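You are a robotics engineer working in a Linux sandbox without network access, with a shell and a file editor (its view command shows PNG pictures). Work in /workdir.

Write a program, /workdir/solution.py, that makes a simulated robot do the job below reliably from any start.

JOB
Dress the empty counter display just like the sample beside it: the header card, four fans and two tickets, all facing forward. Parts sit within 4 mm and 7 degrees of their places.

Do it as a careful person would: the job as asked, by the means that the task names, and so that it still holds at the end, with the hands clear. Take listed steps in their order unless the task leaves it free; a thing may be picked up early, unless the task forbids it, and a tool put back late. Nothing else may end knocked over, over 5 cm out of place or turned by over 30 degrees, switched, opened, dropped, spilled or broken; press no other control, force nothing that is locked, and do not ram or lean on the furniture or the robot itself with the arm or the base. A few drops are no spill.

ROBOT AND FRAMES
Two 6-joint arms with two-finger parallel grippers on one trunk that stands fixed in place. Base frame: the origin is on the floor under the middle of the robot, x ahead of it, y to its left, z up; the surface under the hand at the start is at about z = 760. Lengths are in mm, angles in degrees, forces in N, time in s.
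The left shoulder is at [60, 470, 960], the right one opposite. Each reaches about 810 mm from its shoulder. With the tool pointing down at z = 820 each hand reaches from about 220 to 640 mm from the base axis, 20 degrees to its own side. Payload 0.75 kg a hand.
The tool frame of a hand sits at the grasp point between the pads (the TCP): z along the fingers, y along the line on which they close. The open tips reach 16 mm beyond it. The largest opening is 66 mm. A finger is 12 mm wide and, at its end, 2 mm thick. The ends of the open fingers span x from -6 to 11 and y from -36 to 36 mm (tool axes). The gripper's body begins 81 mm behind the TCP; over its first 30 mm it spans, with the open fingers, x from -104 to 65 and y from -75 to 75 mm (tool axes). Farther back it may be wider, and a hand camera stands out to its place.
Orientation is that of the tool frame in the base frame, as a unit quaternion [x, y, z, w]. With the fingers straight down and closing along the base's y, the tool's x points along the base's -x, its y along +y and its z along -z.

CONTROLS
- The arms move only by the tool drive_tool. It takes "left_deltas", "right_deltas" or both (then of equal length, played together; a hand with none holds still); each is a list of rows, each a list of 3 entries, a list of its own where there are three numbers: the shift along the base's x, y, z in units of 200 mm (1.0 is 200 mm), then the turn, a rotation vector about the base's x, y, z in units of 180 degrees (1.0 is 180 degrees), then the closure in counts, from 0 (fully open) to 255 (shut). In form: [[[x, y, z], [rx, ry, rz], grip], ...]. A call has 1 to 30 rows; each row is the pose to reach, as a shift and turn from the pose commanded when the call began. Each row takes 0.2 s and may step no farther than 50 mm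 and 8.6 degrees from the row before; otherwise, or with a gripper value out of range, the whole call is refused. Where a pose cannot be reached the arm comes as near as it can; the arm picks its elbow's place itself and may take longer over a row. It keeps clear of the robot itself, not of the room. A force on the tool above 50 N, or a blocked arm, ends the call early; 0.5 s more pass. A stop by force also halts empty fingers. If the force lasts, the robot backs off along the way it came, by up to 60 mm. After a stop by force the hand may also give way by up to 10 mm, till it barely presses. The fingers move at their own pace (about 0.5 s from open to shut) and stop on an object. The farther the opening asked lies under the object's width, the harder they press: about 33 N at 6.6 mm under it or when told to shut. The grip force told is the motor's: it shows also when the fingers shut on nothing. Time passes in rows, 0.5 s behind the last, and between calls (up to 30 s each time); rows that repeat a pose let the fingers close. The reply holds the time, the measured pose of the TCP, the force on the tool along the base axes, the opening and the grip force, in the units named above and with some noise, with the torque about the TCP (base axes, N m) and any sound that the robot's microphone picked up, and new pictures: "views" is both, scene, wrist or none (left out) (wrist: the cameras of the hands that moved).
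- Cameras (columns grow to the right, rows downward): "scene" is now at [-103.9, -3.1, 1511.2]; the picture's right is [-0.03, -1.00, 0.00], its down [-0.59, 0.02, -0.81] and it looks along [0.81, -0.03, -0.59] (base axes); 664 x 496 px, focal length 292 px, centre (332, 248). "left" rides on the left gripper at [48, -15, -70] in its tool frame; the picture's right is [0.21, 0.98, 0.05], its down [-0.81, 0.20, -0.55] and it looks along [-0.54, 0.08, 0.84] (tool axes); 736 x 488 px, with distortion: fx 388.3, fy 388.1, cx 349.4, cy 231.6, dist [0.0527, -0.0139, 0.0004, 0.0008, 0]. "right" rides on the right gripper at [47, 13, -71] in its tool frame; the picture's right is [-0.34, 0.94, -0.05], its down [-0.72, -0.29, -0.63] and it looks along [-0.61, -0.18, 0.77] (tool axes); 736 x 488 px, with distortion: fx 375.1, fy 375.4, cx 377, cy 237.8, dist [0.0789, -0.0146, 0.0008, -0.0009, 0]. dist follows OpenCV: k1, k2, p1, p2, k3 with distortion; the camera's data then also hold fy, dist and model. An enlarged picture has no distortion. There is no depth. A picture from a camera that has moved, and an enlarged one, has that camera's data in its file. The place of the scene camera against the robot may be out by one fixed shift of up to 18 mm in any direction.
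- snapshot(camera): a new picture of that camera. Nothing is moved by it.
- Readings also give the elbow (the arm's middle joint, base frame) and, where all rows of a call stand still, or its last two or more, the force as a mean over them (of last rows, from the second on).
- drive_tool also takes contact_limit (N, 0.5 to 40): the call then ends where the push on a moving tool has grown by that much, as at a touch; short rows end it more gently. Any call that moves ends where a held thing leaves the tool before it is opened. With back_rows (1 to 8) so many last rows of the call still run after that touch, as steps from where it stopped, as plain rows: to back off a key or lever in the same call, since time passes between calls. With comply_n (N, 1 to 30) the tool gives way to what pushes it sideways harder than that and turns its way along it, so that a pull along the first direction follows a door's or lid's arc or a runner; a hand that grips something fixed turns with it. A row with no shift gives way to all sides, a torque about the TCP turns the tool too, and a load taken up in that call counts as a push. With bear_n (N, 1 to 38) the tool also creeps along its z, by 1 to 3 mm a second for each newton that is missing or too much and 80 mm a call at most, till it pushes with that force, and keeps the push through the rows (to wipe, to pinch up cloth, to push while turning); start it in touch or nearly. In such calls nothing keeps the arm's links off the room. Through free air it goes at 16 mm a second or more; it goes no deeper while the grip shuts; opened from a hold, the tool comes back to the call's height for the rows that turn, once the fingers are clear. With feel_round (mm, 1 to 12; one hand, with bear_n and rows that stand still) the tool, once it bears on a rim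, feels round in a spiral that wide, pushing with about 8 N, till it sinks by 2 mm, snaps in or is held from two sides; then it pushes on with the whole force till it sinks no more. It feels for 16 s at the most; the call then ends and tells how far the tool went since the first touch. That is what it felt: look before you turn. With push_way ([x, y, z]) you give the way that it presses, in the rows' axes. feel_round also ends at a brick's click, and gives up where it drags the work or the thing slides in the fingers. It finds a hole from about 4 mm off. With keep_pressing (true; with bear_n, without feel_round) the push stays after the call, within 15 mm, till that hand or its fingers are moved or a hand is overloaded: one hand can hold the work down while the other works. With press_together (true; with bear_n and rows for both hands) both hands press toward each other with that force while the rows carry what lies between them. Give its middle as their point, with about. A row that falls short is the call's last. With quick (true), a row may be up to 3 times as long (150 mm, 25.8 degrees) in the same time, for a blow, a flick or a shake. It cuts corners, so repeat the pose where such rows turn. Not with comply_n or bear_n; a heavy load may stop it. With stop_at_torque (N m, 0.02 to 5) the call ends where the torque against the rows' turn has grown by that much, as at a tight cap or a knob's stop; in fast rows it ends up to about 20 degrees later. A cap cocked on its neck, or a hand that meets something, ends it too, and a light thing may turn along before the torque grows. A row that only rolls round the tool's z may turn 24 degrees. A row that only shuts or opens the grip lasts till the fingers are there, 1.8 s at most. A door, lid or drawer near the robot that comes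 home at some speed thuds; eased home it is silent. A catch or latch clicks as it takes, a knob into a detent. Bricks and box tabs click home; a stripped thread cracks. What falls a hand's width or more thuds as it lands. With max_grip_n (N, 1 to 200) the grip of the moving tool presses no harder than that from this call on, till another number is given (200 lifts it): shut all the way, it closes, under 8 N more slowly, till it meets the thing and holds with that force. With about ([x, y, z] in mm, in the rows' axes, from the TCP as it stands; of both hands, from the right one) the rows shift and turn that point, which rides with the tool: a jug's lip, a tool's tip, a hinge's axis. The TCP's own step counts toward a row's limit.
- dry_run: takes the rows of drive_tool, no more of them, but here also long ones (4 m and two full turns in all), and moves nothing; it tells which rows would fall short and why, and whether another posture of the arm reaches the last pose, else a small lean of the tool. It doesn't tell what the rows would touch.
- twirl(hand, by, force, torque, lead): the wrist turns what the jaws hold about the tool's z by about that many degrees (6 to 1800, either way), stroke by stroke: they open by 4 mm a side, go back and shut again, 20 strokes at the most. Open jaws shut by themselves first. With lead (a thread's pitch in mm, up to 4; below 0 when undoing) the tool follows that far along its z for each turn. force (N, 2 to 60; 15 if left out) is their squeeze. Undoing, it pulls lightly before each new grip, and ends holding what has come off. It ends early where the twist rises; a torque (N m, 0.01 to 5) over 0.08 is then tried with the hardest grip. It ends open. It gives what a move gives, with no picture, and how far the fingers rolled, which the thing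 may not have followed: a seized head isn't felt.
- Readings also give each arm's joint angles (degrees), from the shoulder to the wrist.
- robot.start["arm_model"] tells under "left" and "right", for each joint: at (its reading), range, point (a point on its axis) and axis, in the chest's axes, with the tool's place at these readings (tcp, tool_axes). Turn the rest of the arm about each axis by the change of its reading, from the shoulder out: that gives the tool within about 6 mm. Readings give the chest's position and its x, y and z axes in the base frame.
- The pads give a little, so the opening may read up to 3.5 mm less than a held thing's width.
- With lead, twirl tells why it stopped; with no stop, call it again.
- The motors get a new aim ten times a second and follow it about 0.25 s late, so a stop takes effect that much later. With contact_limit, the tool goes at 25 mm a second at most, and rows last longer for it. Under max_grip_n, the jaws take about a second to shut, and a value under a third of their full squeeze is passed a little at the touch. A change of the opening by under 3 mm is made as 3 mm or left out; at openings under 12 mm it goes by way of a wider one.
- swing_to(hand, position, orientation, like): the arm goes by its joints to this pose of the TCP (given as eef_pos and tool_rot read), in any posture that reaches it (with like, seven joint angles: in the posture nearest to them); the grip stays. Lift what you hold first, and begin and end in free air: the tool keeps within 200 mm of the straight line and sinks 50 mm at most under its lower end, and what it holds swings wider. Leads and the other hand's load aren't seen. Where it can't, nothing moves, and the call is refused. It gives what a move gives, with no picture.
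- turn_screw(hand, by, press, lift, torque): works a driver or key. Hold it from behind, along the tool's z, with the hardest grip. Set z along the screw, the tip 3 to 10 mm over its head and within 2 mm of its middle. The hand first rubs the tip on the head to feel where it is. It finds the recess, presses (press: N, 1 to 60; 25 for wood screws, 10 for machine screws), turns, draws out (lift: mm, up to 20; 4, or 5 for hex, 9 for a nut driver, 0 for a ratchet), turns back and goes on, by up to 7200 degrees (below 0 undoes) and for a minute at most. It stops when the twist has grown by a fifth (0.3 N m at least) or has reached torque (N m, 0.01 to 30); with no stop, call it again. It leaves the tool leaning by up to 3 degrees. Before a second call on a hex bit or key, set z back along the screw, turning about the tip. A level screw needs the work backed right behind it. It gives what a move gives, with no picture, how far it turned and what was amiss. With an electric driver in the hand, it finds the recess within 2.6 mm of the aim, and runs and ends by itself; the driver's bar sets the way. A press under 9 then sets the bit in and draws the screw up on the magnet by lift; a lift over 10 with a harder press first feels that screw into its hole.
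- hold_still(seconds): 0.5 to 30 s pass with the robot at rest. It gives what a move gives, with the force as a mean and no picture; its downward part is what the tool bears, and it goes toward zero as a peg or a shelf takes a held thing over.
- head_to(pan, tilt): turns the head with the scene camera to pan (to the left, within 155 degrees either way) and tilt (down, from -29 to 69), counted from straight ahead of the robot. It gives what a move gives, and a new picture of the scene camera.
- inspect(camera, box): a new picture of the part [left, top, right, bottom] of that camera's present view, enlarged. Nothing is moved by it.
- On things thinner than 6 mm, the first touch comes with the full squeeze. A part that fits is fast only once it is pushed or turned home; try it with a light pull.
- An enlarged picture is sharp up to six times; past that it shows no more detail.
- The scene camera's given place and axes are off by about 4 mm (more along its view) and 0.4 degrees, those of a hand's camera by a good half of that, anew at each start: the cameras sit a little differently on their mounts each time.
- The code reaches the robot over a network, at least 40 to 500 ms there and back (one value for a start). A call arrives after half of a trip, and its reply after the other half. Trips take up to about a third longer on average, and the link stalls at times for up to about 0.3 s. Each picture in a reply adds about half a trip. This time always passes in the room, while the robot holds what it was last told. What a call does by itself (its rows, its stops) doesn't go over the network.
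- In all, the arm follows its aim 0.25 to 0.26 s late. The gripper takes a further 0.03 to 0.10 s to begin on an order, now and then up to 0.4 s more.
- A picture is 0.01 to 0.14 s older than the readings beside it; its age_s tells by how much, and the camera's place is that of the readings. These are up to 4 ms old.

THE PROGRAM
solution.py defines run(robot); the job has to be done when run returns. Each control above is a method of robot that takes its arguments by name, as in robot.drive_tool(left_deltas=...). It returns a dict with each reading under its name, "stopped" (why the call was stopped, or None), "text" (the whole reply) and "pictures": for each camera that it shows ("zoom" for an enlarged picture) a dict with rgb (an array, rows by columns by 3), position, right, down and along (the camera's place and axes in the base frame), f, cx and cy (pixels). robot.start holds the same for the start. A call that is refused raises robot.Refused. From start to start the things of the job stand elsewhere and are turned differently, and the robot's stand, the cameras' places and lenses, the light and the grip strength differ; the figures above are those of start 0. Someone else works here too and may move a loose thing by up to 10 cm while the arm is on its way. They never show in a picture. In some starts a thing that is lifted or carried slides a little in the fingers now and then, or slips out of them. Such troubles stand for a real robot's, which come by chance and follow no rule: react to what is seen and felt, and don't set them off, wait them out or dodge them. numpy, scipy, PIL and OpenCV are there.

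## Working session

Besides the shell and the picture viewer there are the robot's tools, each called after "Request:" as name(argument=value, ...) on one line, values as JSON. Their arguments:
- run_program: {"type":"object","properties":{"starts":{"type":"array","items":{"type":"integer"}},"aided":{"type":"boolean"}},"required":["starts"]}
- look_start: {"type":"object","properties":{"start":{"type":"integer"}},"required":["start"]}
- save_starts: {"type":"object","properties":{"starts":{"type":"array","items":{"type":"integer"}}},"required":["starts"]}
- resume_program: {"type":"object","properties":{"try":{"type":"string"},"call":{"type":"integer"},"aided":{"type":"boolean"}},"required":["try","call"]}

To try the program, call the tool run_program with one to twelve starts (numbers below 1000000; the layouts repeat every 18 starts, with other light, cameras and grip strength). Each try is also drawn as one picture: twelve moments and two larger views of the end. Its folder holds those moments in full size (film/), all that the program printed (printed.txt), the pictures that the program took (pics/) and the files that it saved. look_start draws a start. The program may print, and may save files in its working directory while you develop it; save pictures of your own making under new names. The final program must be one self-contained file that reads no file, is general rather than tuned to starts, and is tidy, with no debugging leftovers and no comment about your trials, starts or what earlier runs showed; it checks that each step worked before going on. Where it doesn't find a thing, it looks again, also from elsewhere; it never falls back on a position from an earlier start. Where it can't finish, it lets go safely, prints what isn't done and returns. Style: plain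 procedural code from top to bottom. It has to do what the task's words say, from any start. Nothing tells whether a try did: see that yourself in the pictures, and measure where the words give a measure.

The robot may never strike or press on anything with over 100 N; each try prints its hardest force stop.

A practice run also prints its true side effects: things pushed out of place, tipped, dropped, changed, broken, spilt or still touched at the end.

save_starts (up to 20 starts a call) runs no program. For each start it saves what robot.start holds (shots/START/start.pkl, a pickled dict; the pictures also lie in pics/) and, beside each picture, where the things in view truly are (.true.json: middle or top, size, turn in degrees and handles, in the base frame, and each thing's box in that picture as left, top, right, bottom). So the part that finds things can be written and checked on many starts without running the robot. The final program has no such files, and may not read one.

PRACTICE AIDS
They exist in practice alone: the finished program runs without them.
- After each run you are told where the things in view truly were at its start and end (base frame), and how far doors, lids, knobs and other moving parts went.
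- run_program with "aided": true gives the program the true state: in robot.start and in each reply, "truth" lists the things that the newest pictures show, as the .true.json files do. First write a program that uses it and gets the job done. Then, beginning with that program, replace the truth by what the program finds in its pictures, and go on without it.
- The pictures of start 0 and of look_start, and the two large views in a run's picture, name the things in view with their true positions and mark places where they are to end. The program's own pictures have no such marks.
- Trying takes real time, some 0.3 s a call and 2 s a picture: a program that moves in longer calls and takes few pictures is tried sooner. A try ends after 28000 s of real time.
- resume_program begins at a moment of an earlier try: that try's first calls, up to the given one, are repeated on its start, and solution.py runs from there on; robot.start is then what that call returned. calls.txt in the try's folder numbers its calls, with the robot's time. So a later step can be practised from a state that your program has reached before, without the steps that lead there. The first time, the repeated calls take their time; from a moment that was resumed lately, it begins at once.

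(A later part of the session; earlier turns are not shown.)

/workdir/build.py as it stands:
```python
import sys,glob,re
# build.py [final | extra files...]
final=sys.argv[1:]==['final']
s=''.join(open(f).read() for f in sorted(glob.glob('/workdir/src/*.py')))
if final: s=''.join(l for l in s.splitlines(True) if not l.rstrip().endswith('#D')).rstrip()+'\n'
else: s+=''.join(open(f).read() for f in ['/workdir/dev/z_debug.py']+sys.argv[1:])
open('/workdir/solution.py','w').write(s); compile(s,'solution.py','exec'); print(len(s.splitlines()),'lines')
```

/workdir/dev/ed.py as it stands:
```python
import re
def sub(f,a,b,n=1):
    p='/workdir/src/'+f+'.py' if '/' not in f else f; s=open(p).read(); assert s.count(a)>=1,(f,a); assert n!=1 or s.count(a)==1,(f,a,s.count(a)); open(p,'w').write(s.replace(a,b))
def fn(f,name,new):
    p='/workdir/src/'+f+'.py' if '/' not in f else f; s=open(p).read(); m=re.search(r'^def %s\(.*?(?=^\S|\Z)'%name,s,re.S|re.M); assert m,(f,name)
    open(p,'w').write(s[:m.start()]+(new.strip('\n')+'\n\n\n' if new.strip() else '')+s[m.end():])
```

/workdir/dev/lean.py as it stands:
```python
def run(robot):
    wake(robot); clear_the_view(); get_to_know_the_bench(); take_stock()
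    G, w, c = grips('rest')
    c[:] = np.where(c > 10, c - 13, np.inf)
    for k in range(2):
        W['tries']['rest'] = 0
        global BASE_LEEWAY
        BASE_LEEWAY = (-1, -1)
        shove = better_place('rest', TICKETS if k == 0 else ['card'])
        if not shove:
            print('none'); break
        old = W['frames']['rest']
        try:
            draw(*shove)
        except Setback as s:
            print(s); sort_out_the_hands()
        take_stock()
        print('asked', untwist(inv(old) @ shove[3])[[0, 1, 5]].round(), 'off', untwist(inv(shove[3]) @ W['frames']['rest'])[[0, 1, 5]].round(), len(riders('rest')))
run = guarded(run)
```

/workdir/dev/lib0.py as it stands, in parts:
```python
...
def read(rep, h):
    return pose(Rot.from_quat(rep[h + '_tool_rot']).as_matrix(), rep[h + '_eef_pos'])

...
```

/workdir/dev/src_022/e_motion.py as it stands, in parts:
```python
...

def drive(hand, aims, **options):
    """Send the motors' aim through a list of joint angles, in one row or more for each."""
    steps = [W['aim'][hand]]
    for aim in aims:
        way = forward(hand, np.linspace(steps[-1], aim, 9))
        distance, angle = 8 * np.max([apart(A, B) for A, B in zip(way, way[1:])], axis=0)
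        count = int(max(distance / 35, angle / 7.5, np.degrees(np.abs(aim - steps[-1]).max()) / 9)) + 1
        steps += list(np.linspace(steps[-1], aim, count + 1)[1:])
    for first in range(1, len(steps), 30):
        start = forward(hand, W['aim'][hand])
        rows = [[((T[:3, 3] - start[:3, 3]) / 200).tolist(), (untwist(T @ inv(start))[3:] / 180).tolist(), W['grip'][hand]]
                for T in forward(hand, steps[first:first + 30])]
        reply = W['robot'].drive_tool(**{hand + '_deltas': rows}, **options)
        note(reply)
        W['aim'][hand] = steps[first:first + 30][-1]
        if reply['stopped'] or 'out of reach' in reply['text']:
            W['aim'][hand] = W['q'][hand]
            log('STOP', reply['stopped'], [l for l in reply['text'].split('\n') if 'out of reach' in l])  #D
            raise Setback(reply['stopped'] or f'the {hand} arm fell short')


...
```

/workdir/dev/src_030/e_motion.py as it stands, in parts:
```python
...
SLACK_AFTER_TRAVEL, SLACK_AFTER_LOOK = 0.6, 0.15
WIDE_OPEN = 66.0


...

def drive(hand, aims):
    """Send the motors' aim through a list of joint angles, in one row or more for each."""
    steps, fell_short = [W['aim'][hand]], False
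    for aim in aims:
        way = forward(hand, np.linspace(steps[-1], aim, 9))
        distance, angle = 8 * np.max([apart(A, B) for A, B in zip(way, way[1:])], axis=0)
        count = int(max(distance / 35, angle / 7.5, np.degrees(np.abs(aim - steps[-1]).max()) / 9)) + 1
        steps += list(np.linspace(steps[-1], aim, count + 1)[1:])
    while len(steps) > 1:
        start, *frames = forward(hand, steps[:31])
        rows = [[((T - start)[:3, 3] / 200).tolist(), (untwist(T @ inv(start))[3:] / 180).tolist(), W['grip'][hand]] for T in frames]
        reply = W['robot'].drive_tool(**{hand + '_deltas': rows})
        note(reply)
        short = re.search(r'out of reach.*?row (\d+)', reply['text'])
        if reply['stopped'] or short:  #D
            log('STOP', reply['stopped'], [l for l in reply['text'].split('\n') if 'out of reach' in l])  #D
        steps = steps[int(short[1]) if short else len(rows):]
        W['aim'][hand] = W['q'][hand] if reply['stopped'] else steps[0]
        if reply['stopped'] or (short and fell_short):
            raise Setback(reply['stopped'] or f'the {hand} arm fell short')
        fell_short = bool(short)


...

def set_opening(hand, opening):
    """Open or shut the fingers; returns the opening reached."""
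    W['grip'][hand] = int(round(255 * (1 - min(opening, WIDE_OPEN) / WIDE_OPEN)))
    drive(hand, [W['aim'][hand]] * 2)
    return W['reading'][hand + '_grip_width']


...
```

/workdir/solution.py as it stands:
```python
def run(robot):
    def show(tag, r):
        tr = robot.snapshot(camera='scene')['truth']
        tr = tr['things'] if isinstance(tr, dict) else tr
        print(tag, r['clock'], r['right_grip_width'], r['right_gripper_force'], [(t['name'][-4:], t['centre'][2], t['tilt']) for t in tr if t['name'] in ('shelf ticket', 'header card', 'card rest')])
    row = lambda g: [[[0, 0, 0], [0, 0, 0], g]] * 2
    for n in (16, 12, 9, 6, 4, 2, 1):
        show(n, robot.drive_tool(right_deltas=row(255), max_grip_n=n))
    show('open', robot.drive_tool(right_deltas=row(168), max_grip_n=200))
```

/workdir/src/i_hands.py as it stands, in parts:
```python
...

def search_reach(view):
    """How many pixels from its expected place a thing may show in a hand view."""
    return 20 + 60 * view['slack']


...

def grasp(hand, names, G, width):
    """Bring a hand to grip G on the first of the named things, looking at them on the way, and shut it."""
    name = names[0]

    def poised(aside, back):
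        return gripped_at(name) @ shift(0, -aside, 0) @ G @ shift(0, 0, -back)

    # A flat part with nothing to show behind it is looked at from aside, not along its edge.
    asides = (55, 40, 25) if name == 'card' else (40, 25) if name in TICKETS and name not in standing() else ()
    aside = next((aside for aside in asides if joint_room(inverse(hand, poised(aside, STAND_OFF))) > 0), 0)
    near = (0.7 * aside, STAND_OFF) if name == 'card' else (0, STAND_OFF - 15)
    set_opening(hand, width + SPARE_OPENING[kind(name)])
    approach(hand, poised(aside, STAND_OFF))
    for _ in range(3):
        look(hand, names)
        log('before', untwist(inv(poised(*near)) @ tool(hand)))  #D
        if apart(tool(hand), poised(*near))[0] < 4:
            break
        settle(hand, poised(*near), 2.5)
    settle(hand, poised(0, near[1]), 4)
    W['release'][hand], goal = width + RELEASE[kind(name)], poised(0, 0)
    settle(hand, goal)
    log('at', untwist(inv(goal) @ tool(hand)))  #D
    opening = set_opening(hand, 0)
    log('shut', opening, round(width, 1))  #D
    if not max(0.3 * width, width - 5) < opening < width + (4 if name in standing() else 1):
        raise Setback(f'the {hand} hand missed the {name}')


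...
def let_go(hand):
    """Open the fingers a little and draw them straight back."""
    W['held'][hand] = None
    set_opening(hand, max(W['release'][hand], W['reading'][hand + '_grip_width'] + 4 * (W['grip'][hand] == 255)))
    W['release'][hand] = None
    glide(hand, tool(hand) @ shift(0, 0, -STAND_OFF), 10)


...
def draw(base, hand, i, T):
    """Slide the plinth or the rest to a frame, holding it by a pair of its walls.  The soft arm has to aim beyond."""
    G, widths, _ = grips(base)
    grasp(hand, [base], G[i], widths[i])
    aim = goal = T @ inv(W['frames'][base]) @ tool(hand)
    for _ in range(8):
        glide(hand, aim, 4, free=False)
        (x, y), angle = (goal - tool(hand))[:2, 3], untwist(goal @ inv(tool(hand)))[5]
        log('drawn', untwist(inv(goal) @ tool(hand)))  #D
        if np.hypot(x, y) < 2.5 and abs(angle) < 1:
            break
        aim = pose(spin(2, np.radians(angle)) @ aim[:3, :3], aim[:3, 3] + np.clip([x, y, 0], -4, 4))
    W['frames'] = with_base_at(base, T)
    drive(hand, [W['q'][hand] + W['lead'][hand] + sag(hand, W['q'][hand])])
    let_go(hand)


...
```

Request:
resume_program(try="032_start0", call=62, aided=true)

```text
start 0: the program ran to its end; ended at 206 s after 16 calls; force stops 0; side effects: the hand isn't clear of sd header; picture: runs/035_start0/film.png
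truly, at the start (base frame, mm): display plinth middle [644.0, 132.0, 778.0], turned -88.0 degrees; header card middle [630.0, -177.0, 877.0], turned -91.0 degrees; display fan middle [530.0, 187.0, 783.0], turned -97.0 degrees; display fan middle [412.0, -165.0, 783.0], turned -107.0 degrees; display fan middle [608.0, 431.0, 783.0], turned -73.0 degrees; display fan middle [436.0, 25.0, 783.0], turned -98.0 degrees; shelf ticket middle [557.0, -222.0, 788.0], turned -91.0 degrees; shelf ticket middle [558.0, -130.0, 788.0], turned -91.0 degrees; card rest middle [593.0, -177.0, 775.0], turned -91.0 degrees
truly, at the end (base frame, mm): display plinth middle [644.0, 132.0, 778.0], turned -88.0 degrees; header card middle [587.0, -199.0, 877.0], turned -91.0 degrees; display fan middle [530.0, 187.0, 783.0], turned -97.0 degrees; display fan middle [412.0, -165.0, 783.0], turned -107.0 degrees; display fan middle [608.0, 431.0, 783.0], turned -73.0 degrees; display fan middle [436.0, 25.0, 783.0], turned -98.0 degrees; shelf ticket middle [520.0, -243.0, 788.0], turned -91.0 degrees; shelf ticket middle [522.0, -149.0, 788.0], turned -91.0 degrees; card rest middle [556.0, -199.0, 775.0], turned -91.0 degrees; trim strip middle [885.0, -97.0, 779.0], turned 145.0 degrees; trim strip middle [891.0, -97.0, 776.0], turned 105.0 degrees; trim strip middle [869.0, -21.0, 774.0], turned 119.0 degrees; trim strip middle [898.0, -44.0, 772.0], turned 20.0 degrees; trim strip middle [951.0, -139.0, 774.0], turned -177.0 degrees
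16 190.4 14.6 18.0 [('card', 884.0, 8), ('cket', 789.0, 10), ('cket', 789.0, 10), ('rest', 779.0, 5)]
12 192.6 14.9 13.7 [('card', 883.0, 7), ('cket', 789.0, 10), ('cket', 789.0, 10), ('rest', 779.0, 4)]
9 194.7 15.1 11.5 [('card', 877.0, 3), ('cket', 789.0, 0), ('cket', 789.0, 3), ('rest', 776.0, 0)]
6 196.8 15.4 7.1 [('card', 877.0, 3), ('cket', 789.0, 0), ('cket', 789.0, 0), ('rest', 776.0, 0)]
4 199.0 15.4 3.1 [('card', 877.0, 3), ('cket', 789.0, 0), ('cket', 789.0, 0), ('rest', 776.0, 0)]
2 201.1 15.4 3.5 [('card', 877.0, 3), ('cket', 789.0, 0), ('cket', 789.0, 0), ('rest', 776.0, 0)]
1 203.3 15.4 3.6 [('card', 877.0, 3), ('cket', 789.0, 0), ('cket', 789.0, 0), ('rest', 776.0, 0)]
open 205.4 22.3 0.1 [('card', 877.0, 2), ('cket', 788.0, 0), ('cket', 788.0, 0), ('rest', 775.0, 0)]
```

```bash
cd /workdir && python3 - <<'E'
exec(open('/workdir/dev/ed.py').read())
sub('e_motion',"def drive(hand, aims):","def drive(hand, aims, **options):")
sub('e_motion',"drive_tool(**{hand + '_deltas': rows})","drive_tool(**{hand + '_deltas': rows}, **options)")
sub('e_motion',"WIDE_OPEN = 66.0\n","WIDE_OPEN, FULL_SQUEEZE = 66.0, 200\n")
sub('e_motion',"def set_opening(hand, opening):","def set_opening(hand, opening, squeeze=FULL_SQUEEZE):")
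sub('e_motion','"""Open or shut the fingers; returns the opening reached."""','"""Open or shut the fingers, with a squeeze (N) at the most; returns the opening reached."""')
sub('e_motion',"    drive(hand, [W['aim'][hand]] * 2)","    drive(hand, [W['aim'][hand]] * 2, max_grip_n=squeeze)")
sub('i_hands',"def grasp(hand, names, G, width):","def grasp(hand, names, G, width, squeeze=FULL_SQUEEZE):")
sub('i_hands',"    opening = set_opening(hand, 0)","    opening = set_opening(hand, 0, squeeze)")
sub('i_hands',"    grasp(hand, [base], G[i], widths[i])","    grasp(hand, [base], G[i], widths[i], BASE_SQUEEZE[base])")
sub('i_hands',"""sag(hand, W['q'][hand])])
    let_go(hand)""","""sag(hand, W['q'][hand])])
    set_opening(hand, 0, 3)
    let_go(hand)""")
sub('i_hands',"\n\n\ndef search_reach","\nBASE_SQUEEZE = {'plinth': FULL_SQUEEZE, 'rest': 9}  # a hard grip would tip the light rest\n\n\ndef search_reach")
s=open('/workdir/dev/lean.py').read()
s=s.replace("    c[:] = np.where(c > 10, c - 13, np.inf)\n    for k in range(2):\n","    c0 = c.copy()\n    for k in range(3):\n        c[:] = np.where(c0 > 10, c0 - 13, np.inf) if k == 0 else c0\n")
s=s.replace("TICKETS if k == 0 else ['card']","TICKETS if k != 1 else ['card']")
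s=s.replace("def run(robot):","""_so = set_opening
def set_opening(hand, opening, squeeze=FULL_SQUEEZE):
    if squeeze == 3:
        tr = W['robot'].snapshot(camera='scene')['truth']; tr = tr['things'] if isinstance(tr, dict) else tr
        print([(t['name'][-4:], t['tilt']) for t in tr if t['name'] in ('header card', 'card rest')], W['reading'][hand + '_gripper_force'], end=' ')
    return _so(hand, opening, squeeze)
def run(robot):""")
open('/workdir/dev/lean.py','w').write(s)
E
python3 build.py dev/lean.py
```

```text
2020 lines
```

Request:
run_program(starts=[0,4,8,14], aided=true)

```text
start 0: the program ran to its end; ended at 302 s after 121 calls; force stops 0; side effects: none; picture: runs/036_start0/film.png
truly, at the start (base frame, mm): display plinth middle [644.0, 132.0, 778.0], turned -88.0 degrees; header card middle [630.0, -177.0, 877.0], turned -91.0 degrees; display fan middle [530.0, 187.0, 783.0], turned -97.0 degrees; display fan middle [412.0, -165.0, 783.0], turned -107.0 degrees; display fan middle [608.0, 431.0, 783.0], turned -73.0 degrees; display fan middle [436.0, 25.0, 783.0], turned -98.0 degrees; shelf ticket middle [557.0, -222.0, 788.0], turned -91.0 degrees; shelf ticket middle [558.0, -130.0, 788.0], turned -91.0 degrees; card rest middle [593.0, -177.0, 775.0], turned -91.0 degrees
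truly, at the end (base frame, mm): display plinth middle [644.0, 132.0, 778.0], turned -88.0 degrees; header card middle [592.0, -198.0, 877.0], turned -93.0 degrees; display fan middle [530.0, 187.0, 783.0], turned -97.0 degrees; display fan middle [412.0, -165.0, 783.0], turned -107.0 degrees; display fan middle [608.0, 431.0, 783.0], turned -73.0 degrees; display fan middle [436.0, 25.0, 783.0], turned -98.0 degrees; shelf ticket middle [520.0, -238.0, 788.0], turned -93.0 degrees; shelf ticket middle [523.0, -145.0, 788.0], turned -93.0 degrees
truly, parts that move: carton flap turns from 0 (shut) to 150 (open) degrees: 125 at the start, 125 to 125 on the way, 125 at the end; carton flap turns from 0 (shut) to 150 (open) degrees: 125 at the start, 125 to 125 on the way, 125 at the end; carton flap turns from 0 (shut) to 150 (open) degrees: 125 at the start, 125 to 125 on the way, 125 at the end; carton flap turns from 0 (shut) to 150 (open) degrees: 125 at the start, 125 to 125 on the way, 125 at the end
[('card', 2), ('rest', 0)] 9.3 asked [ 22. -37.  -0.] off [2. 0. 0.] 3
[('card', 0), ('rest', 0)] 8.9 asked [-23.  37. -18.] off [-2. -5.  3.] 3
[('card', 0), ('rest', 0)] 9.0 asked [ 33. -25.  15.] off [-2.  1. -2.] 3

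start 4: the program ran to its end; ended at 272 s after 131 calls; force stops 0; side effects: none; picture: runs/036_start4/film.png
truly, at the start (base frame, mm): display plinth middle [544.0, -19.0, 778.0], turned -85.0 degrees; header card middle [628.0, -272.0, 880.0], turned -67.0 degrees; display fan middle [340.0, 333.0, 783.0], turned 72.0 degrees; display fan middle [432.0, -67.0, 783.0], turned -84.0 degrees; display fan middle [417.0, 128.0, 783.0], turned -94.0 degrees; display fan middle [427.0, -282.0, 783.0], turned 128.0 degrees; shelf ticket middle [577.0, -345.0, 788.0], turned -67.0 degrees; shelf ticket middle [541.0, -257.0, 788.0], turned -67.0 degrees; carton flap middle [401.0, 530.0, 978.0], turned to 125.0 degrees (shut 0.0, open 150.0)
truly, at the end (base frame, mm): display plinth middle [544.0, -19.0, 778.0], turned -85.0 degrees; header card middle [599.0, -330.0, 880.0], turned -72.0 degrees; display fan middle [340.0, 333.0, 783.0], turned 72.0 degrees; display fan middle [432.0, -67.0, 783.0], turned -84.0 degrees; display fan middle [417.0, 128.0, 783.0], turned -94.0 degrees; display fan middle [427.0, -282.0, 783.0], turned 128.0 degrees; shelf ticket middle [547.0, -393.0, 789.0], turned -72.0 degrees; shelf ticket middle [519.0, -302.0, 788.0], turned -72.0 degrees; carton flap middle [401.0, 530.0, 978.0], turned to 125.0 degrees (shut 0.0, open 150.0); carton flap middle [427.0, 675.0, 978.0], turned to 125.0 degrees (shut 0.0, open 150.0); carton flap middle [411.0, 773.0, 978.0], turned to 125.0 degrees (shut 0.0, open 150.0); fan carton middle [446.0, 555.0, 854.0], turned 119.0 degrees; fan carton middle [473.0, 699.0, 854.0], turned 118.0 degrees
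truly, parts that move: carton flap turns from 0 (shut) to 150 (open) degrees: 125 at the start, 125 to 125 on the way, 125 at the end; carton flap turns from 0 (shut) to 150 (open) degrees: 125 at the start, 125 to 125 on the way, 125 at the end; carton flap turns from 0 (shut) to 150 (open) degrees: 125 at the start, 125 to 125 on the way, 125 at the end; carton flap turns from 0 (shut) to 150 (open) degrees: 125 at the start, 125 to 125 on the way, 125 at the end
stopped in row 5 (right hand): the held thing left the tool; the commanded pose is now the measured one
asked [ 38. -19.  12.] off [-2. 11.  1.] 3
[('card', 2), ('rest', 0)] 8.8 asked [-19.  11.  12.] off [ 3. -7. -4.] 3
[('card', 3), ('rest', 0)] 10.4 asked [  2. -48. -32.] off [-6. 10.  6.] 3

start 8: the program ran to its end; ended at 244 s after 123 calls; force stops 0; side effects: none; picture: runs/036_start8/film.png
truly, at the start (base frame, mm): display plinth middle [560.0, 140.0, 778.0], turned -93.0 degrees; header card middle [671.0, -199.0, 892.0], turned -89.0 degrees; display fan middle [429.0, 421.0, 783.0], turned -107.0 degrees; display fan middle [426.0, 208.0, 783.0], turned -93.0 degrees; display fan middle [476.0, -229.0, 783.0], turned -82.0 degrees; display fan middle [435.0, -12.0, 783.0], turned -93.0 degrees; shelf ticket middle [588.0, -254.0, 789.0], turned -89.0 degrees; shelf ticket middle [586.0, -147.0, 789.0], turned -89.0 degrees; card rest middle [627.0, -200.0, 774.0], turned -89.0 degrees
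truly, at the end (base frame, mm): display plinth middle [560.0, 140.0, 778.0], turned -93.0 degrees; header card middle [665.0, -247.0, 892.0], turned -99.0 degrees; display fan middle [429.0, 421.0, 783.0], turned -107.0 degrees; display fan middle [426.0, 208.0, 783.0], turned -93.0 degrees; display fan middle [476.0, -229.0, 783.0], turned -82.0 degrees; display fan middle [435.0, -12.0, 783.0], turned -93.0 degrees; shelf ticket middle [577.0, -283.0, 789.0], turned -99.0 degrees; shelf ticket middle [594.0, -178.0, 789.0], turned -100.0 degrees; carton flap middle [459.0, 783.0, 975.0], turned to 125.0 degrees (shut 0.0, open 150.0); carton flap middle [537.0, 695.0, 975.0], turned to 125.0 degrees (shut 0.0, open 150.0)
truly, parts that move: carton flap turns from 0 (shut) to 150 (open) degrees: 125 at the start, 125 to 125 on the way, 125 at the end; carton flap turns from 0 (shut) to 150 (open) degrees: 125 at the start, 125 to 125 on the way, 125 at the end; carton flap turns from 0 (shut) to 150 (open) degrees: 125 at the start, 125 to 125 on the way, 125 at the end; carton flap turns from 0 (shut) to 150 (open) degrees: 125 at the start, 125 to 125 on the way, 125 at the end
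[('card', 0), ('rest', 0)] 10.5 asked [ 43.  -3. -12.] off [-5.  0.  3.] 3
[('card', 0), ('rest', 0)] 8.9 asked [-80. -14.  -9.] off [-0.  0. -1.] 3
[('card', 0), ('rest', 0)] 9.9 asked [82. 27.  7.] off [-2. -0.  1.] 3

start 14: the program ran to its end; ended at 250 s after 126 calls; force stops 0; side effects: none; picture: runs/036_start14/film.png
truly, at the start (base frame, mm): display plinth middle [631.0, 103.0, 780.0], turned -115.0 degrees; header card middle [643.0, -271.0, 883.0], turned -88.0 degrees; display fan middle [474.0, -11.0, 785.0], turned -95.0 degrees; display fan middle [478.0, 204.0, 785.0], turned 70.0 degrees; display fan middle [598.0, 426.0, 785.0], turned -91.0 degrees; display fan middle [447.0, -265.0, 785.0], turned 93.0 degrees; shelf ticket middle [570.0, -322.0, 791.0], turned -88.0 degrees; shelf ticket middle [566.0, -226.0, 791.0], turned -88.0 degrees
truly, at the end (base frame, mm): display plinth middle [631.0, 103.0, 780.0], turned -115.0 degrees; header card middle [585.0, -333.0, 883.0], turned -99.0 degrees; display fan middle [474.0, -11.0, 785.0], turned -95.0 degrees; display fan middle [478.0, 204.0, 785.0], turned 70.0 degrees; display fan middle [598.0, 426.0, 785.0], turned -91.0 degrees; display fan middle [447.0, -265.0, 785.0], turned 93.0 degrees; shelf ticket middle [506.0, -365.0, 791.0], turned -99.0 degrees; shelf ticket middle [522.0, -271.0, 791.0], turned -99.0 degrees
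truly, parts that move: carton flap turns from 0 (shut) to 150 (open) degrees: 125 at the start, 125 to 125 on the way, 125 at the end; carton flap turns from 0 (shut) to 150 (open) degrees: 125 at the start, 125 to 125 on the way, 125 at the end; carton flap turns from 0 (shut) to 150 (open) degrees: 125 at the start, 125 to 125 on the way, 125 at the end; carton flap turns from 0 (shut) to 150 (open) degrees: 125 at the start, 125 to 125 on the way, 125 at the end
stopped in row 4 (right hand): the held thing left the tool; the commanded pose is now the measured one
asked [ 19. -39. -12.] off [-3.  6.  1.] 3
[('card', 0), ('rest', 0)] 10.3 asked [ -0.  -0. -12.] off [-3. -7.  6.] 3
[('card', 0), ('rest', 0)] 7.6 asked [44. -7.  6.] off [-0. -0. -0.] 3
```

```bash
cd /workdir && ls src dev | head -120 && cat src/i_hands.py
```

```text
dev:
cal.pkl
dbg.py
drop1.py
e1.py
e10.py
e2.py
e3.py
e4.py
e5.py
e6.py
e7.py
e8.py
e9.py
ed.py
env.py
go.py
lay.pkl
layouts.pkl
lean.py
lg
lib0.py
mont.py
o1.txt
o2.txt
plan0.py
plan_new.txt
plan_old.txt
sb
shape.py
sol_019.py
sol_027.py
sol_030.py
sol_031.py
sol_032.py
src_019
src_022
src_025
src_030
st.py
t0.py
t1.py
t10.py
t11.py
t12.py
t13.py
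t14.py
t15.py
t16.py
t17.py
t18.py
t19.py
t2.py
t20.py
t21.py
t22.py
t23.py
t24.py
t25.py
t26.py
t27.py
t3.py
t30.py
t31.py
t32.py
t33.py
t34.py
t35.py
t36.py
t37.py
t4.py
t40.py
t41.py
t42.py
t43.py
t44.py
t45.py
t46.py
t47.py
t48.py
t49.py
t5.py
t50.py
t6.py
t60.py
t61.py
t62.py
t63.py
t64.py
t64b.py
t7.py
t8.py
t9.py
vis0.py
z_debug.py

src:
a_geometry.py
b_shapes.py
c_edges.py
d_room.py
e_motion.py
f_sight.py
g_survey.py
h_plan.py
i_hands.py
j_stock.py
k_run.py
# ---------------------------------------------------------------- taking, passing and seating parts

DIP = {'card': 1.5, 'fan': 0.0, 'ticket': 6.0}
SWAY = {'card': (0.0, 3.0), 'fan': (2.0, 2.0), 'ticket': (0.0, 1.5)}
BASE_SQUEEZE = {'plinth': FULL_SQUEEZE, 'rest': 9}  # a hard grip would tip the light rest


def search_reach(view):
    """How many pixels from its expected place a thing may show in a hand view."""
    return 20 + 60 * view['slack']


def look(hand, names):
    """Measure things against a hand with its camera; the first of them has to be where it is thought to be."""
    view = hand_view(hand)
    keep('look', (view, names))  #D
    align(view, names, search_reach(view), (-2, 0, 2), (-8, 0, 8))
    seen = adjust([view], dict.fromkeys(names, 1.5))
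    W['slack'][hand] = SLACK_AFTER_LOOK
    share = share_seen(seen, names[0])
    if not share or max(share, seen[0, names[0]]['confirmed'].mean() / 2) < (0.25 if view['slack'] == SLACK_AFTER_LOOK else 0.35):
        W['trim'][hand] = view['expected trim']
        raise Setback(f'the {names[0]} is not where it was')


def track(hand, own, views):
    """Roughly bring a held part onto its images: pivot and slide it in the fingers, and shift the hand."""
    name, reach = W['held'][hand], 4 + 24 * own['slack']
    offsets = np.array(list(itertools.product(np.linspace(-reach, reach, 25), repeat=3)))
    slides = np.array([(x, 0, z) for x, z in itertools.product(np.linspace(-15, 15, 21), repeat=2)])
    lines = [(view, thinned(line, 160)) for view in [own, *views] for line in outlines(view, [name]).values()]
    trials = []
    for pivot in np.arange(-24, 25, 2):
        H = shift(*PINCH) @ turn('y', pivot) @ shift(*-PINCH) @ W['in hand'][hand]
        scores = -8 * (norm(offsets, axis=1) / reach) ** 2 - abs(pivot) ** 0.5
        for view, line in lines:
            camera, count = inv(camera_frame(view)), len(line['points'])
            T = camera @ tool(hand) @ H @ scaled(W['size'])
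            if view is own:
                fits = 0.6 * count * fit_shifted(view, T, line, slides @ (camera @ tool(hand))[:3, :3].T, 5) - 1.5 * norm(slides, axis=1) ** 0.7
                scores, H = scores + fits.max(), shift(*slides[fits.argmax()]) @ H
            else:
                centre = apply(T, line['points']).mean(0)
                fits = fit_map(view, T, line, min(1.2 * reach * view['f'] / max(centre[2], 1), 75), 3)
                moves = pixels(view, centre + offsets @ camera[:3, :3].T) - pixels(view, centre)
                scores += count * map_coordinates(fits, moves.T[::-1] / 3 + len(fits) // 2, order=1)
        trials.append((scores.max(), offsets[scores.argmax()], H))
    before = W['in hand'][hand]  #D
    _, offset, W['in hand'][hand] = max(trials, key=lambda trial: trial[0])
    log('  track', offset, round(_), untwist(shift(*-PINCH) @ W['in hand'][hand] @ inv(before) @ shift(*PINCH))[[0, 2, 4]])  #D
    W['trim'][hand] = own['trim'] = own['trim'] + inverse(hand, shift(*offset) @ tool(hand)) - joints(hand)
    W['frames'][name] = tool(hand) @ W['in hand'][hand]


def still_holds(hand):
    return W['held'][hand] and W['reading'][hand + '_grip_width'] > 0.3 * W['width held'][hand]


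def check_hold(hand):
    """Make sure that a hand still holds its part, and measure how the part sits in it."""
    name = W['held'][hand]
    before = W['in hand'][hand]  #D
    views = [hand_view(hand), scene_view(corners(name, W['frames'][name]))]
    keep('hold', (hand, views))  #D
    track(hand, views[0], views[1:])
    seen = adjust(views, {name: 3}, ((16, 12, 9, 6), (6, 4, 3), (3, 2, 2)))
    log('hold', hand, name, W['reading'][hand + '_grip_width'], untwist(shift(*-PINCH) @ W['in hand'][hand] @ inv(before) @ shift(*PINCH)))  #D
    if max(share_seen(seen, 0), share_seen(seen, 1)) < 0.3 or not still_holds(hand):
        raise Setback(f'the {name} has slipped')


def squared(H):
    """A part's frame in the tool, as the shutting pads square and centre it."""
    normal = max(np.concatenate([H[:3, :3].T, -H[:3, :3].T]), key=lambda axis: axis[1])
    H = shift(*PINCH) @ twist(np.r_[0, 0, 0, np.degrees(np.cross(normal, [0, 1, 0]))]) @ shift(*-PINCH) @ H
    H[1, 3] = 0
    return H


def gripped_at(name):
    """The frame in which the pads will have a thing: a thin part in a groove is set midway between its walls."""
    T = W['frames'][name]
    if name in FANS or name not in standing() or T[2, 2] < 0.9:
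        return T
    return T @ shift(0, 0, 8) @ turn('x', np.clip(-np.degrees(T[2, 1]), -2, 2)) @ shift(0, 0, -8)


def grasp(hand, names, G, width, squeeze=FULL_SQUEEZE):
    """Bring a hand to grip G on the first of the named things, looking at them on the way, and shut it."""
    name = names[0]

    def poised(aside, back):
        return gripped_at(name) @ shift(0, -aside, 0) @ G @ shift(0, 0, -back)

    # A flat part with nothing to show behind it is looked at from aside, not along its edge.
    asides = (55, 40, 25) if name == 'card' else (40, 25) if name in TICKETS and name not in standing() else ()
    aside = next((aside for aside in asides if joint_room(inverse(hand, poised(aside, STAND_OFF))) > 0), 0)
    near = (0.7 * aside, STAND_OFF) if name == 'card' else (0, STAND_OFF - 15)
    set_opening(hand, width + SPARE_OPENING[kind(name)])
    approach(hand, poised(aside, STAND_OFF))
    for _ in range(3):
        look(hand, names)
        log('before', untwist(inv(poised(*near)) @ tool(hand)))  #D
        if apart(tool(hand), poised(*near))[0] < 4:
            break
        settle(hand, poised(*near), 2.5)
    settle(hand, poised(0, near[1]), 4)
    W['release'][hand], goal = width + RELEASE[kind(name)], poised(0, 0)
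    settle(hand, goal)
    log('at', untwist(inv(goal) @ tool(hand)))  #D
    opening = set_opening(hand, 0, squeeze)
    log('shut', opening, round(width, 1))  #D
    if not max(0.3 * width, width - 5) < opening < width + (4 if name in standing() else 1):
        raise Setback(f'the {hand} hand missed the {name}')


def hold(hand, name, width):
    W['held'][hand], W['width held'][hand] = name, width
    W['in hand'][hand] = squared(inv(tool(hand)) @ W['frames'][name])


def take(hand, name, G, width):
    grasp(hand, [name] + [base for base in BASES if name in riders(base)], G, width)
    hold(hand, name, width)
    glide(hand, shift(0, 0, LIFT) @ tool(hand), 8, free=False)
    check_hold(hand)


def let_go(hand):
    """Open the fingers a little and draw them straight back."""
    W['held'][hand] = None
    set_opening(hand, max(W['release'][hand], W['reading'][hand + '_grip_width'] + 4 * (W['grip'][hand] == 255)))
    W['release'][hand] = None
    glide(hand, tool(hand) @ shift(0, 0, -STAND_OFF), 10)


def hand_over(giver, G, width, place):
    name, taker = W['held'][giver], OTHER[giver]
    travel(giver, inverse(giver, place @ inv(W['in hand'][giver])))
    check_hold(giver)
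    grasp(taker, [name], G, width)
    hold(taker, name, width)
    let_go(giver)
    park(giver)
    check_hold(taker)


def draw(base, hand, i, T):
    """Slide the plinth or the rest to a frame, holding it by a pair of its walls.  The soft arm has to aim beyond."""
    G, widths, _ = grips(base)
    grasp(hand, [base], G[i], widths[i], BASE_SQUEEZE[base])
    aim = goal = T @ inv(W['frames'][base]) @ tool(hand)
    for _ in range(8):
        glide(hand, aim, 4, free=False)
        (x, y), angle = (goal - tool(hand))[:2, 3], untwist(goal @ inv(tool(hand)))[5]
        log('drawn', untwist(inv(goal) @ tool(hand)))  #D
        if np.hypot(x, y) < 2.5 and abs(angle) < 1:
            break
        aim = pose(spin(2, np.radians(angle)) @ aim[:3, :3], aim[:3, 3] + np.clip([x, y, 0], -4, 4))
    W['frames'] = with_base_at(base, T)
    drive(hand, [W['q'][hand] + W['lead'][hand] + sag(hand, W['q'][hand])])
    set_opening(hand, 0, 3)
    let_go(hand)


def off_seat(name):
    """How far a part's foot is from its seat (mm), and how it is turned against it (degrees)."""
    return untwist(inv(seat(name)) @ W['frames'][name])


def sight_lines(marks, eyes):
    """Points along the lines from each eye to each mark, as balls of no size."""
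    points = marks[:, None] + np.linspace(0.03, 0.8, 24)[:, None] * (eyes[:, None, None] - marks[:, None])
    return np.concatenate([points, np.zeros(points.shape[:-1] + (1,))], -1)


def viewpoint(hand, poses):
    """Joint angles at which the free arm's camera sees a seat from the side, while a hand goes through the tool frames."""
    name, watcher, random = W['held'][hand], OTHER[hand], np.random.default_rng(W['tries'].total())
    half, depth, place = BLOCKS[kind(name)][0][1], SEAT_DEPTH[kind(name)], seat(name)
    marks = apply(place @ scaled(W['size']), [(x, -14 if name in FANS else 0, depth + z) for x in (-half, 0, half) for z in (3, 15, 30)])
    busy = arm_balls(hand, inverse(hand, np.array(poses)), gripper_balls(W['reading'][hand + '_grip_width']))
    bearing, slope, distance, roll = random.uniform([-2.1, 0.3, 200 + half / 2, -180], [2.1, 1.8, 400, 180], (900, 4)).T
    ways = np.array([unit(way) for way in zip(np.sin(bearing), np.cos(bearing), -slope)])
    q = inverse(watcher, np.array([aimed_at(watcher, marks.mean(0), *aim) for aim in zip(ways @ place[:3, :3].T, distance, roll)]))
    costs = (shortfall(joint_room(q), 20, 6, 0.5) + distance / 150 + np.abs(roll) / 200 + 0.2 * norm(q - PARK[watcher], axis=1)
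             + (6 if name == 'card' else 2) * np.abs(np.abs(ways[:, 1]) - 0.25) + (ways[:, 1] < 0))
    from_head = sight_lines(marks[1::3], camera_frame(W['wide view'])[None, :3, 3]).reshape(-1, 4)
    rows = np.argsort(costs)[:400]
    q, costs = q[rows], costs[rows]
    ways, distance, roll = ways[rows], distance[rows], roll[rows]  #D
    balls = arm_balls(watcher, q, gripper_balls(WIDE_OPEN))
    rays = sight_lines(marks, (forward(watcher, q) @ W['on tool'][watcher])[:, :3, 3])
    hidden = (gap_to_room(rays, standing()) < 0) | np.array([gap_between(ray, busy[-1]) < 3 for ray in rays])
    busy = np.concatenate([*busy, whole_arm(hand)])
    gaps = np.minimum(gap_to_room(balls, {**W['frames'], name: place}), [gap_between(b, busy) for b in balls])
    costs += 5 * hidden.mean(1) + shortfall(gaps, 60, 25, 1) + (gap_between(balls, from_head) < 20)
    log('viewpoint', costs.min().round(1), ways[costs.argmin()], distance[costs.argmin()].round(), roll[costs.argmin()].round())  #D
    return q[costs.argmin()] if np.isfinite(costs.min()) else PARK[watcher]


def watch(hand):
    """Measure a held part against the plinth with all three cameras; an outside one has to confirm both."""
    name, known = W['held'][hand], {key: dict(W[key]) for key in ('frames', 'in hand', 'trim')}
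    before = W['in hand'][hand]  #D
    own, other, scene = hand_view(hand), hand_view(OTHER[hand]), scene_view(corners(name, W['frames'][name]), 50)
    keep('watch', (hand, own, other, scene))  #D
    align(other, ['plinth'], search_reach(other))
    track(hand, own, [other, scene])
    seen = adjust([own, other, scene], {'plinth': 1, name: 2}, ((10, 8, 6, 4), (4, 3), (3, 2, 2)))
    log('watch', off_seat(name), untwist(shift(*-PINCH) @ W['in hand'][hand] @ inv(before) @ shift(*PINCH)))  #D
    shares = np.array([[share_seen(seen, i, thing) for thing in ('plinth', name)] for i in (1, 2)])
    if not still_holds(hand) or shares.min(1).max() < 0.33 or shares[:, 0].max() < SURE_SHARE['plinth']:
        W.update(known)
        raise Setback(f'the {name} is not seen over its seat')
    W['slack'] = dict.fromkeys(HANDS, SLACK_AFTER_LOOK)


def way_in(name, inset, vigour):
    """Steps (outward, back, up, tilt) that sway a part's low corner into its seat, and then level the part.

    The sway leans to the front, since a soft arm that presses down skids away from its shoulder.
    """
    rows, (along, across) = np.arange(1, 29), SWAY[kind(name)]
    swell, phase = vigour * np.interp(rows - (6 if name in FANS else 0), [5, 12, 17, 22], [0, 1, 1, 0]), rows * np.pi / 3
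    return zip(swell * along * np.cos(phase) + inset * np.interp(rows, [15, 20, 24, 28], [-1, 0.7, 0.7, 0]),
               swell * across * (np.sin(phase) - 0.3),
               np.interp(rows, [0, 4, 15, 20, 28], [4, 0, -4, -7, -12]),
               np.interp(rows, [19, 27], [DIP[kind(name)], 0]))


def has_entered(name):
    """Whether a part's foot is well below the rim of its seat, and between the walls rather than beside them."""
    foot = corners(name, inv(seat(name)) @ W['frames'][name])[:8:2]
    return foot[:, 2].max() < SEAT_DEPTH[kind(name)] * W['size'] - 5 and abs(foot[:, 1].mean()) < BLOCKS[kind(name)][0][3] + 2.2


def put(hand):
    """Line a held part up over its seat, feel it in with one corner first, lower it and let go."""
    name = W['held'][hand]
    half, depth, dip = BLOCKS[kind(name)][0][1] * W['size'], SEAT_DEPTH[kind(name)] * W['size'], DIP[kind(name)]

    def at(end, x, y, z, tilt):
        """The tool frame that has the part's corner at one end so far outward of, behind and above its place at the rim."""
        return (seat(name) @ shift(end * (half + x), y, depth + z) @ turn('y', end * tilt) @ shift(-end * half, 0, 0)
                @ inv(W['in hand'][hand]))

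    inset = 2.5 if dip else 0.0
    ends = inverse(hand, np.array([at(end, 0, 0, 0, dip) for end in (1, -1)]))
    end = (1, -1)[np.minimum(joint_room(ends), 1.5 * gap_to_room(arm_balls(hand, ends, gripper_balls(4)), standing())).argmax()]
    if name == 'card':  # the corner nearer to the wrist gives way into the slot, the other one out of it
        end = 1 if apply(inv(W['in hand'][hand]), [0, 0, -WRIST_TO_TCP])[0] > 0 else -1
    approach(hand, at(end, -inset, 0, 14, dip))
    set_opening(OTHER[hand], WIDE_OPEN)
    travel(OTHER[hand], viewpoint(hand, [tool(hand), at(end, 0, 0, -depth, 0) @ shift(0, 0, -STAND_OFF), at(end, 0, 0, 6, 0)]))
    for attempt in range(6):
        watch(hand)
        settle(hand, at(end, -inset, 0, 12, dip), 3)
        glide(hand, at(end, -inset, 0, 6, dip))
        watch(hand)
        settle(hand, at(end, -inset, 0, 4, dip), 1.2, 2)
        log('  line', off_seat(name))  #D
        follow_frames(hand, [at(end, *step) for step in way_in(name, inset, 1 + 0.3 * attempt)], free=False)
        log('  in', off_seat(name))  #D
        with suppress(Setback):  # where the part no longer shows, the joints' readings tell
            watch(hand)
        if has_entered(name):
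            glide(hand, at(end, 0, 0, -depth, 0), 5, free=False)
            log('  down', off_seat(name))  #D
            let_go(hand)
            W['frames'][name] = seat(name)
            return
        glide(hand, shift(0, 0, 15) @ tool(hand), 8, free=False)
    raise Setback(f'the {name} does not go into its seat')


def lay_down(hand):
    """Put a held part on a free spot of the bench, as low as the hand can bring it."""
    name, balls = W['held'][hand], hand_balls(hand)
    frames = scattered(20000, [250, -450, 0], [600, 550, 0]) @ shift(*-middle(name)) @ inv(W['in hand'][hand])
    frames[:, 2, 3] = W['level'] + 3 - (frames[:, 2, :3] @ balls[:, :3].T - balls[:, 3]).min(1)
    centres = (frames @ W['in hand'][hand])[:, :3] @ np.r_[middle(name), 1]
    costs = centres[:, 2] / 10 + over_the_edge(centres, 40 + norm(middle(name))) / 15
    rows = np.argsort(costs)[:1500]
    q = inverse(hand, np.stack([frames[rows], shift(0, 0, LIFT) @ frames[rows], frames[rows] @ shift(0, 0, -STAND_OFF)], 1))
    gaps = np.min([gap_to_thing(carried(frames[rows], balls), *thing) for thing in standing().items()], axis=0)
    costs = (costs[rows] + shortfall(joint_room(q).min(1), 20, 2, 3) + shortfall(gaps, 50, 10, 4)
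             + shortfall(gap_to_room(arm_balls(hand, q[:, 0], balls), standing()), 2, 1, 1))
    if not np.isfinite(costs.min()):
        raise Setback(f'there is no free spot for the {name}')
    T = frames[rows[costs.argmin()]]
    approach(hand, shift(0, 0, LIFT) @ T)
    glide(hand, T, 6, free=False)
    let_go(hand)


def pick_up(name):
    G, widths, _ = grips(name)
    cost, hand, i, skew = best_pick(name, W['frames'])
    log('PICK', name, round(cost, 1), hand, describe(name, G[i]), skew)  #D
    if not np.isfinite(cost):
        raise Setback(f'there is no way to move the {name}')
    take(hand, name, skewed(name, G[i], skew), widths[i])
    return hand


def carry_to_seat(hand):
    """Pass a held part on till a hand holds it suitably, and seat it."""
    name = W['held'][hand]
    G, widths, _ = grips(name)
    for passes in range(4):
        grip, width = inv(W['in hand'][hand]), W['width held'][hand]
        costs = pair_costs(name, grip, width) + costs_to_go(name, standing(), 1)[OTHER[hand]] + whim(name, len(G))
        if put_costs(name, hand, standing(), grip[None], np.array([width]))[0] < costs.min() + 2 * passes:
            return put(hand)
        places = ((i, meeting(name, hand, G[i])) for i in np.argsort(costs)[:12] if np.isfinite(costs[i]))
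        i, place = next((pair for pair in places if pair[1] is not None), (None, None))
        if place is None:
            break
        log('PASS', name, round(costs[i], 1), describe(name, grip), describe(name, G[i]))  #D
        hand_over(hand, G[i], widths[i], place)
        hand = OTHER[hand]
    raise Setback(f'no hand gets a fit hold on the {name}')
```

```bash
cd /workdir && cat src/j_stock.py src/k_run.py
```

```text
# ---------------------------------------------------------------- keeping track of the things


def seated(name):
    off = off_seat(name)
    return norm(off[:3]) < 3.5 and norm(off[3:]) < 6


def remeasure(name):
    """Measure a thing anew near its known place, with what stands on it.  Tells how sure each is: from 1 on, it is there."""
    group, old = [name] + (riders(name) if name in BASES else []), dict(W['frames'])
    view = scene_view(np.concatenate([corners(thing, old[thing]) for thing in group]), 30)
    centre = shift(*apply(old[name], middle(name)))
    try:
        find_near(name, view, [centre @ turn('z', a) @ inv(centre) @ old[name] for a in range(-12, 13, 2)], 20)
    except Setback:
        return dict.fromkeys(group, 0.0)
    for thing in group[1:]:
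        W['frames'][thing] = W['frames'][name] @ inv(old[name]) @ old[thing]
    seen = adjust([view], dict.fromkeys(group, 3))
    return {thing: share_seen(seen, thing) / SURE_SHARE[kind(thing)] for thing in group}


def find_in_seat(name):
    """Look for a part that has stuck high or askew in its seat."""
    half, depth = BLOCKS[kind(name)][0][1], SEAT_DEPTH[kind(name)]
    steepest = np.degrees(np.arctan(depth / (2 * half))) + 1
    frames = [seat(name) @ shift(0, 0, z) @ turn('y', a) for z in np.linspace(0, 1.3 * depth, 7) for a in np.linspace(-steepest, steepest, 15)]
    find_near(name, scene_view(corners(name, seat(name)), 50), [T @ shift(x, 0, 0) for T in frames for x in (-6, 0, 6)], 3)


def ways_to_find(name):
    """The searches that may turn up a thing that is not where it was, likeliest first."""
    if name == 'plinth':
        return [lambda: find(name, bench_views())]
    if name == 'rest':
        return [lambda: (find('card', bench_views(), CARD_STANCES), find_rest_under_card()), lambda: find(name, bench_views())]
    ways = [lambda: find_in_seat(name)] if name in riders('plinth') else []
    if name in FANS:
        return ways + [lambda: find(name, bench_views(), FAN_STANCES[:1]), lambda: find(name, bench_views(), FAN_STANCES[1:])]
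    if name in TICKETS:
        return ways + [lambda: find_on_rest(name, scene_view(corners('rest', W['frames']['rest']), 45))]
    return ways + [lambda: find(name, bench_views(), CARD_STANCES)]


def find_again(name):
    """Search for a thing, with the head turned in several ways.  A part that cannot be found is struck off for now."""
    old, usual, best = dict(W['frames']), W['head'], (0.7, None)
    searches = ways_to_find(name) + ([lambda: None] if name in old else [])
    for angles, search in itertools.product(sorted(HEAD_ANGLES, key=lambda angles: angles != usual), searches):
        turn_head(*angles)
        with suppress(Setback):
            search()
            if name in BASES:
                found, W['frames'] = W['frames'][name], old
                W['frames'] = with_base_at(name, found)
            best = max(best, (remeasure(name)[name], W['frames']), key=lambda b: b[0])
        W['frames'] = dict(old)
        if best[0] >= 1:
            break
    turn_head(*usual)
    W['frames'] = best[1] or (old if name in BASES else without(old, name))
    if name in BASES:
        W['home'][name] = W['frames'][name] @ inv(old[name]) @ W['home'][name]
    if name == 'plinth' and not best[1]:
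        raise Setback('the plinth is not to be seen')


def take_stock():
    """With both hands out of the way, check where everything is."""
    park_both()
    lost = [name for name in SEATS if name not in W['frames']]
    loose = [name for name in standing() if name in SEATS and not any(name in riders(base) for base in BASES)]
    for name in [*BASES, *loose]:
        old, sureness = dict(W['frames']), remeasure(name)
        if min(sureness.values()) < 1:  #D
            log('MISSING', [n for n in sureness if sureness[n] < 1])  #D
        if sureness[name] < 1:
            W['frames'] = old
            find_again(name)
            sureness = remeasure(name) if name in BASES else {}
        lost += [part for part in sureness if part != name and sureness[part] < 1]
    for part in lost:
        find_again(part)
    log('STOCK', {n[0] + n[-1]: (norm(off_seat(n)[:3]).round(1), norm(off_seat(n)[3:]).round(1)) for n in riders('plinth')})  #D
    W['frames'].update({name: seat(name) for name in riders('plinth') if seated(name)})
    keep('stock', None); truth_log()  #D


# ---------------------------------------------------------------- the job

MOST_STEPS, MOST_TRIES = 45, 7


def get_to_know_the_bench():
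    for angles in HEAD_ANGLES * 2:
        turn_head(*angles)
        W['frames'] = {}
        try:
            views = survey()
        except Setback as setback:
            print(f'Looking again: {setback}.')
            continue
        calibrate(views)
        W['home'] = dict(W['frames'])
        return
    raise Setback('the things of the job were not all found')


def sort_out_the_hands():
    """After a setback: a hand that holds no part opens and backs off, and a part that is held low is lifted clear."""
    for hand in sorted(HANDS, key=lambda hand: bool(still_holds(hand))):
        name = W['held'][hand]
        try:
            if not still_holds(hand):
                W['held'][hand] = None
                if W['release'][hand]:
                    let_go(hand)
            elif corners(name, W['frames'][name])[:, 2].min() < W['level'] + 55:
                glide(hand, shift(0, 0, LIFT) @ tool(hand), 8, free=False)
        except Setback as setback:
            print(f'Backing off: {setback}.')


def parts_left():
    return [name for name in SEATS if name not in standing() or not seated(name)]


def make_room(name, todo):
    """Draw the plinth or the rest a little nearer where the parts call for it.  Tells whether it did."""
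    on_rest = riders('rest')
    next_up = [part for part in on_rest if (part == 'card') == (name == 'card')] or on_rest
    for base, parts in (('plinth', todo), ('rest', next_up)):
        shove = better_place(base, parts) if W['tries'][base] < MOST_TRIES else None
        if shove:
            W['tries'][base] += 1
            log('DRAG', shove[:2], untwist(inv(W['frames'][base]) @ shove[3]))  #D
            draw(*shove)
            return True
    return False


def dress_the_display():
    """Seat part after part; after each step all is checked by sight, and what did not work is done again."""
    tried = []
    for _ in range(MOST_STEPS):
        try:
            take_stock()
            W['tries'].update(name for name in tried if name in parts_left())
            todo, tried = [name for name in parts_left() if name in W['frames'] and W['tries'][name] < MOST_TRIES], []
            if not todo:
                return
            hand = next((hand for hand in HANDS if W['held'][hand]), None)
            name = W['held'].get(hand) or best_order(todo)[0]
            if name not in todo:
                lay_down(hand)
            elif hand or not make_room(name, todo):
                tried = [name]
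                carry_to_seat(hand or pick_up(name))
        except (Setback, W['robot'].Refused) as setback:
            print(f'Setback: {setback}.')
            log('SETBACK', setback)  #D
            keep('setback', None)  #D
            sort_out_the_hands()


def leave_the_bench():
    sort_out_the_hands()
    for hand in HANDS:
        if W['held'][hand]:
            lay_down(hand)
    if 'sample' in W['frames']:
        park_both()


def run(robot):
    wake(robot)
    for steps in ([clear_the_view, get_to_know_the_bench, dress_the_display], [leave_the_bench]):
        try:
            for step in steps:
                step()
        except (Setback, robot.Refused) as setback:
            print(f'Stopped: {setback}.')
    left = parts_left()
    print('Not done: ' + ', '.join(left) + '.' if left else 'The display is dressed.')
```

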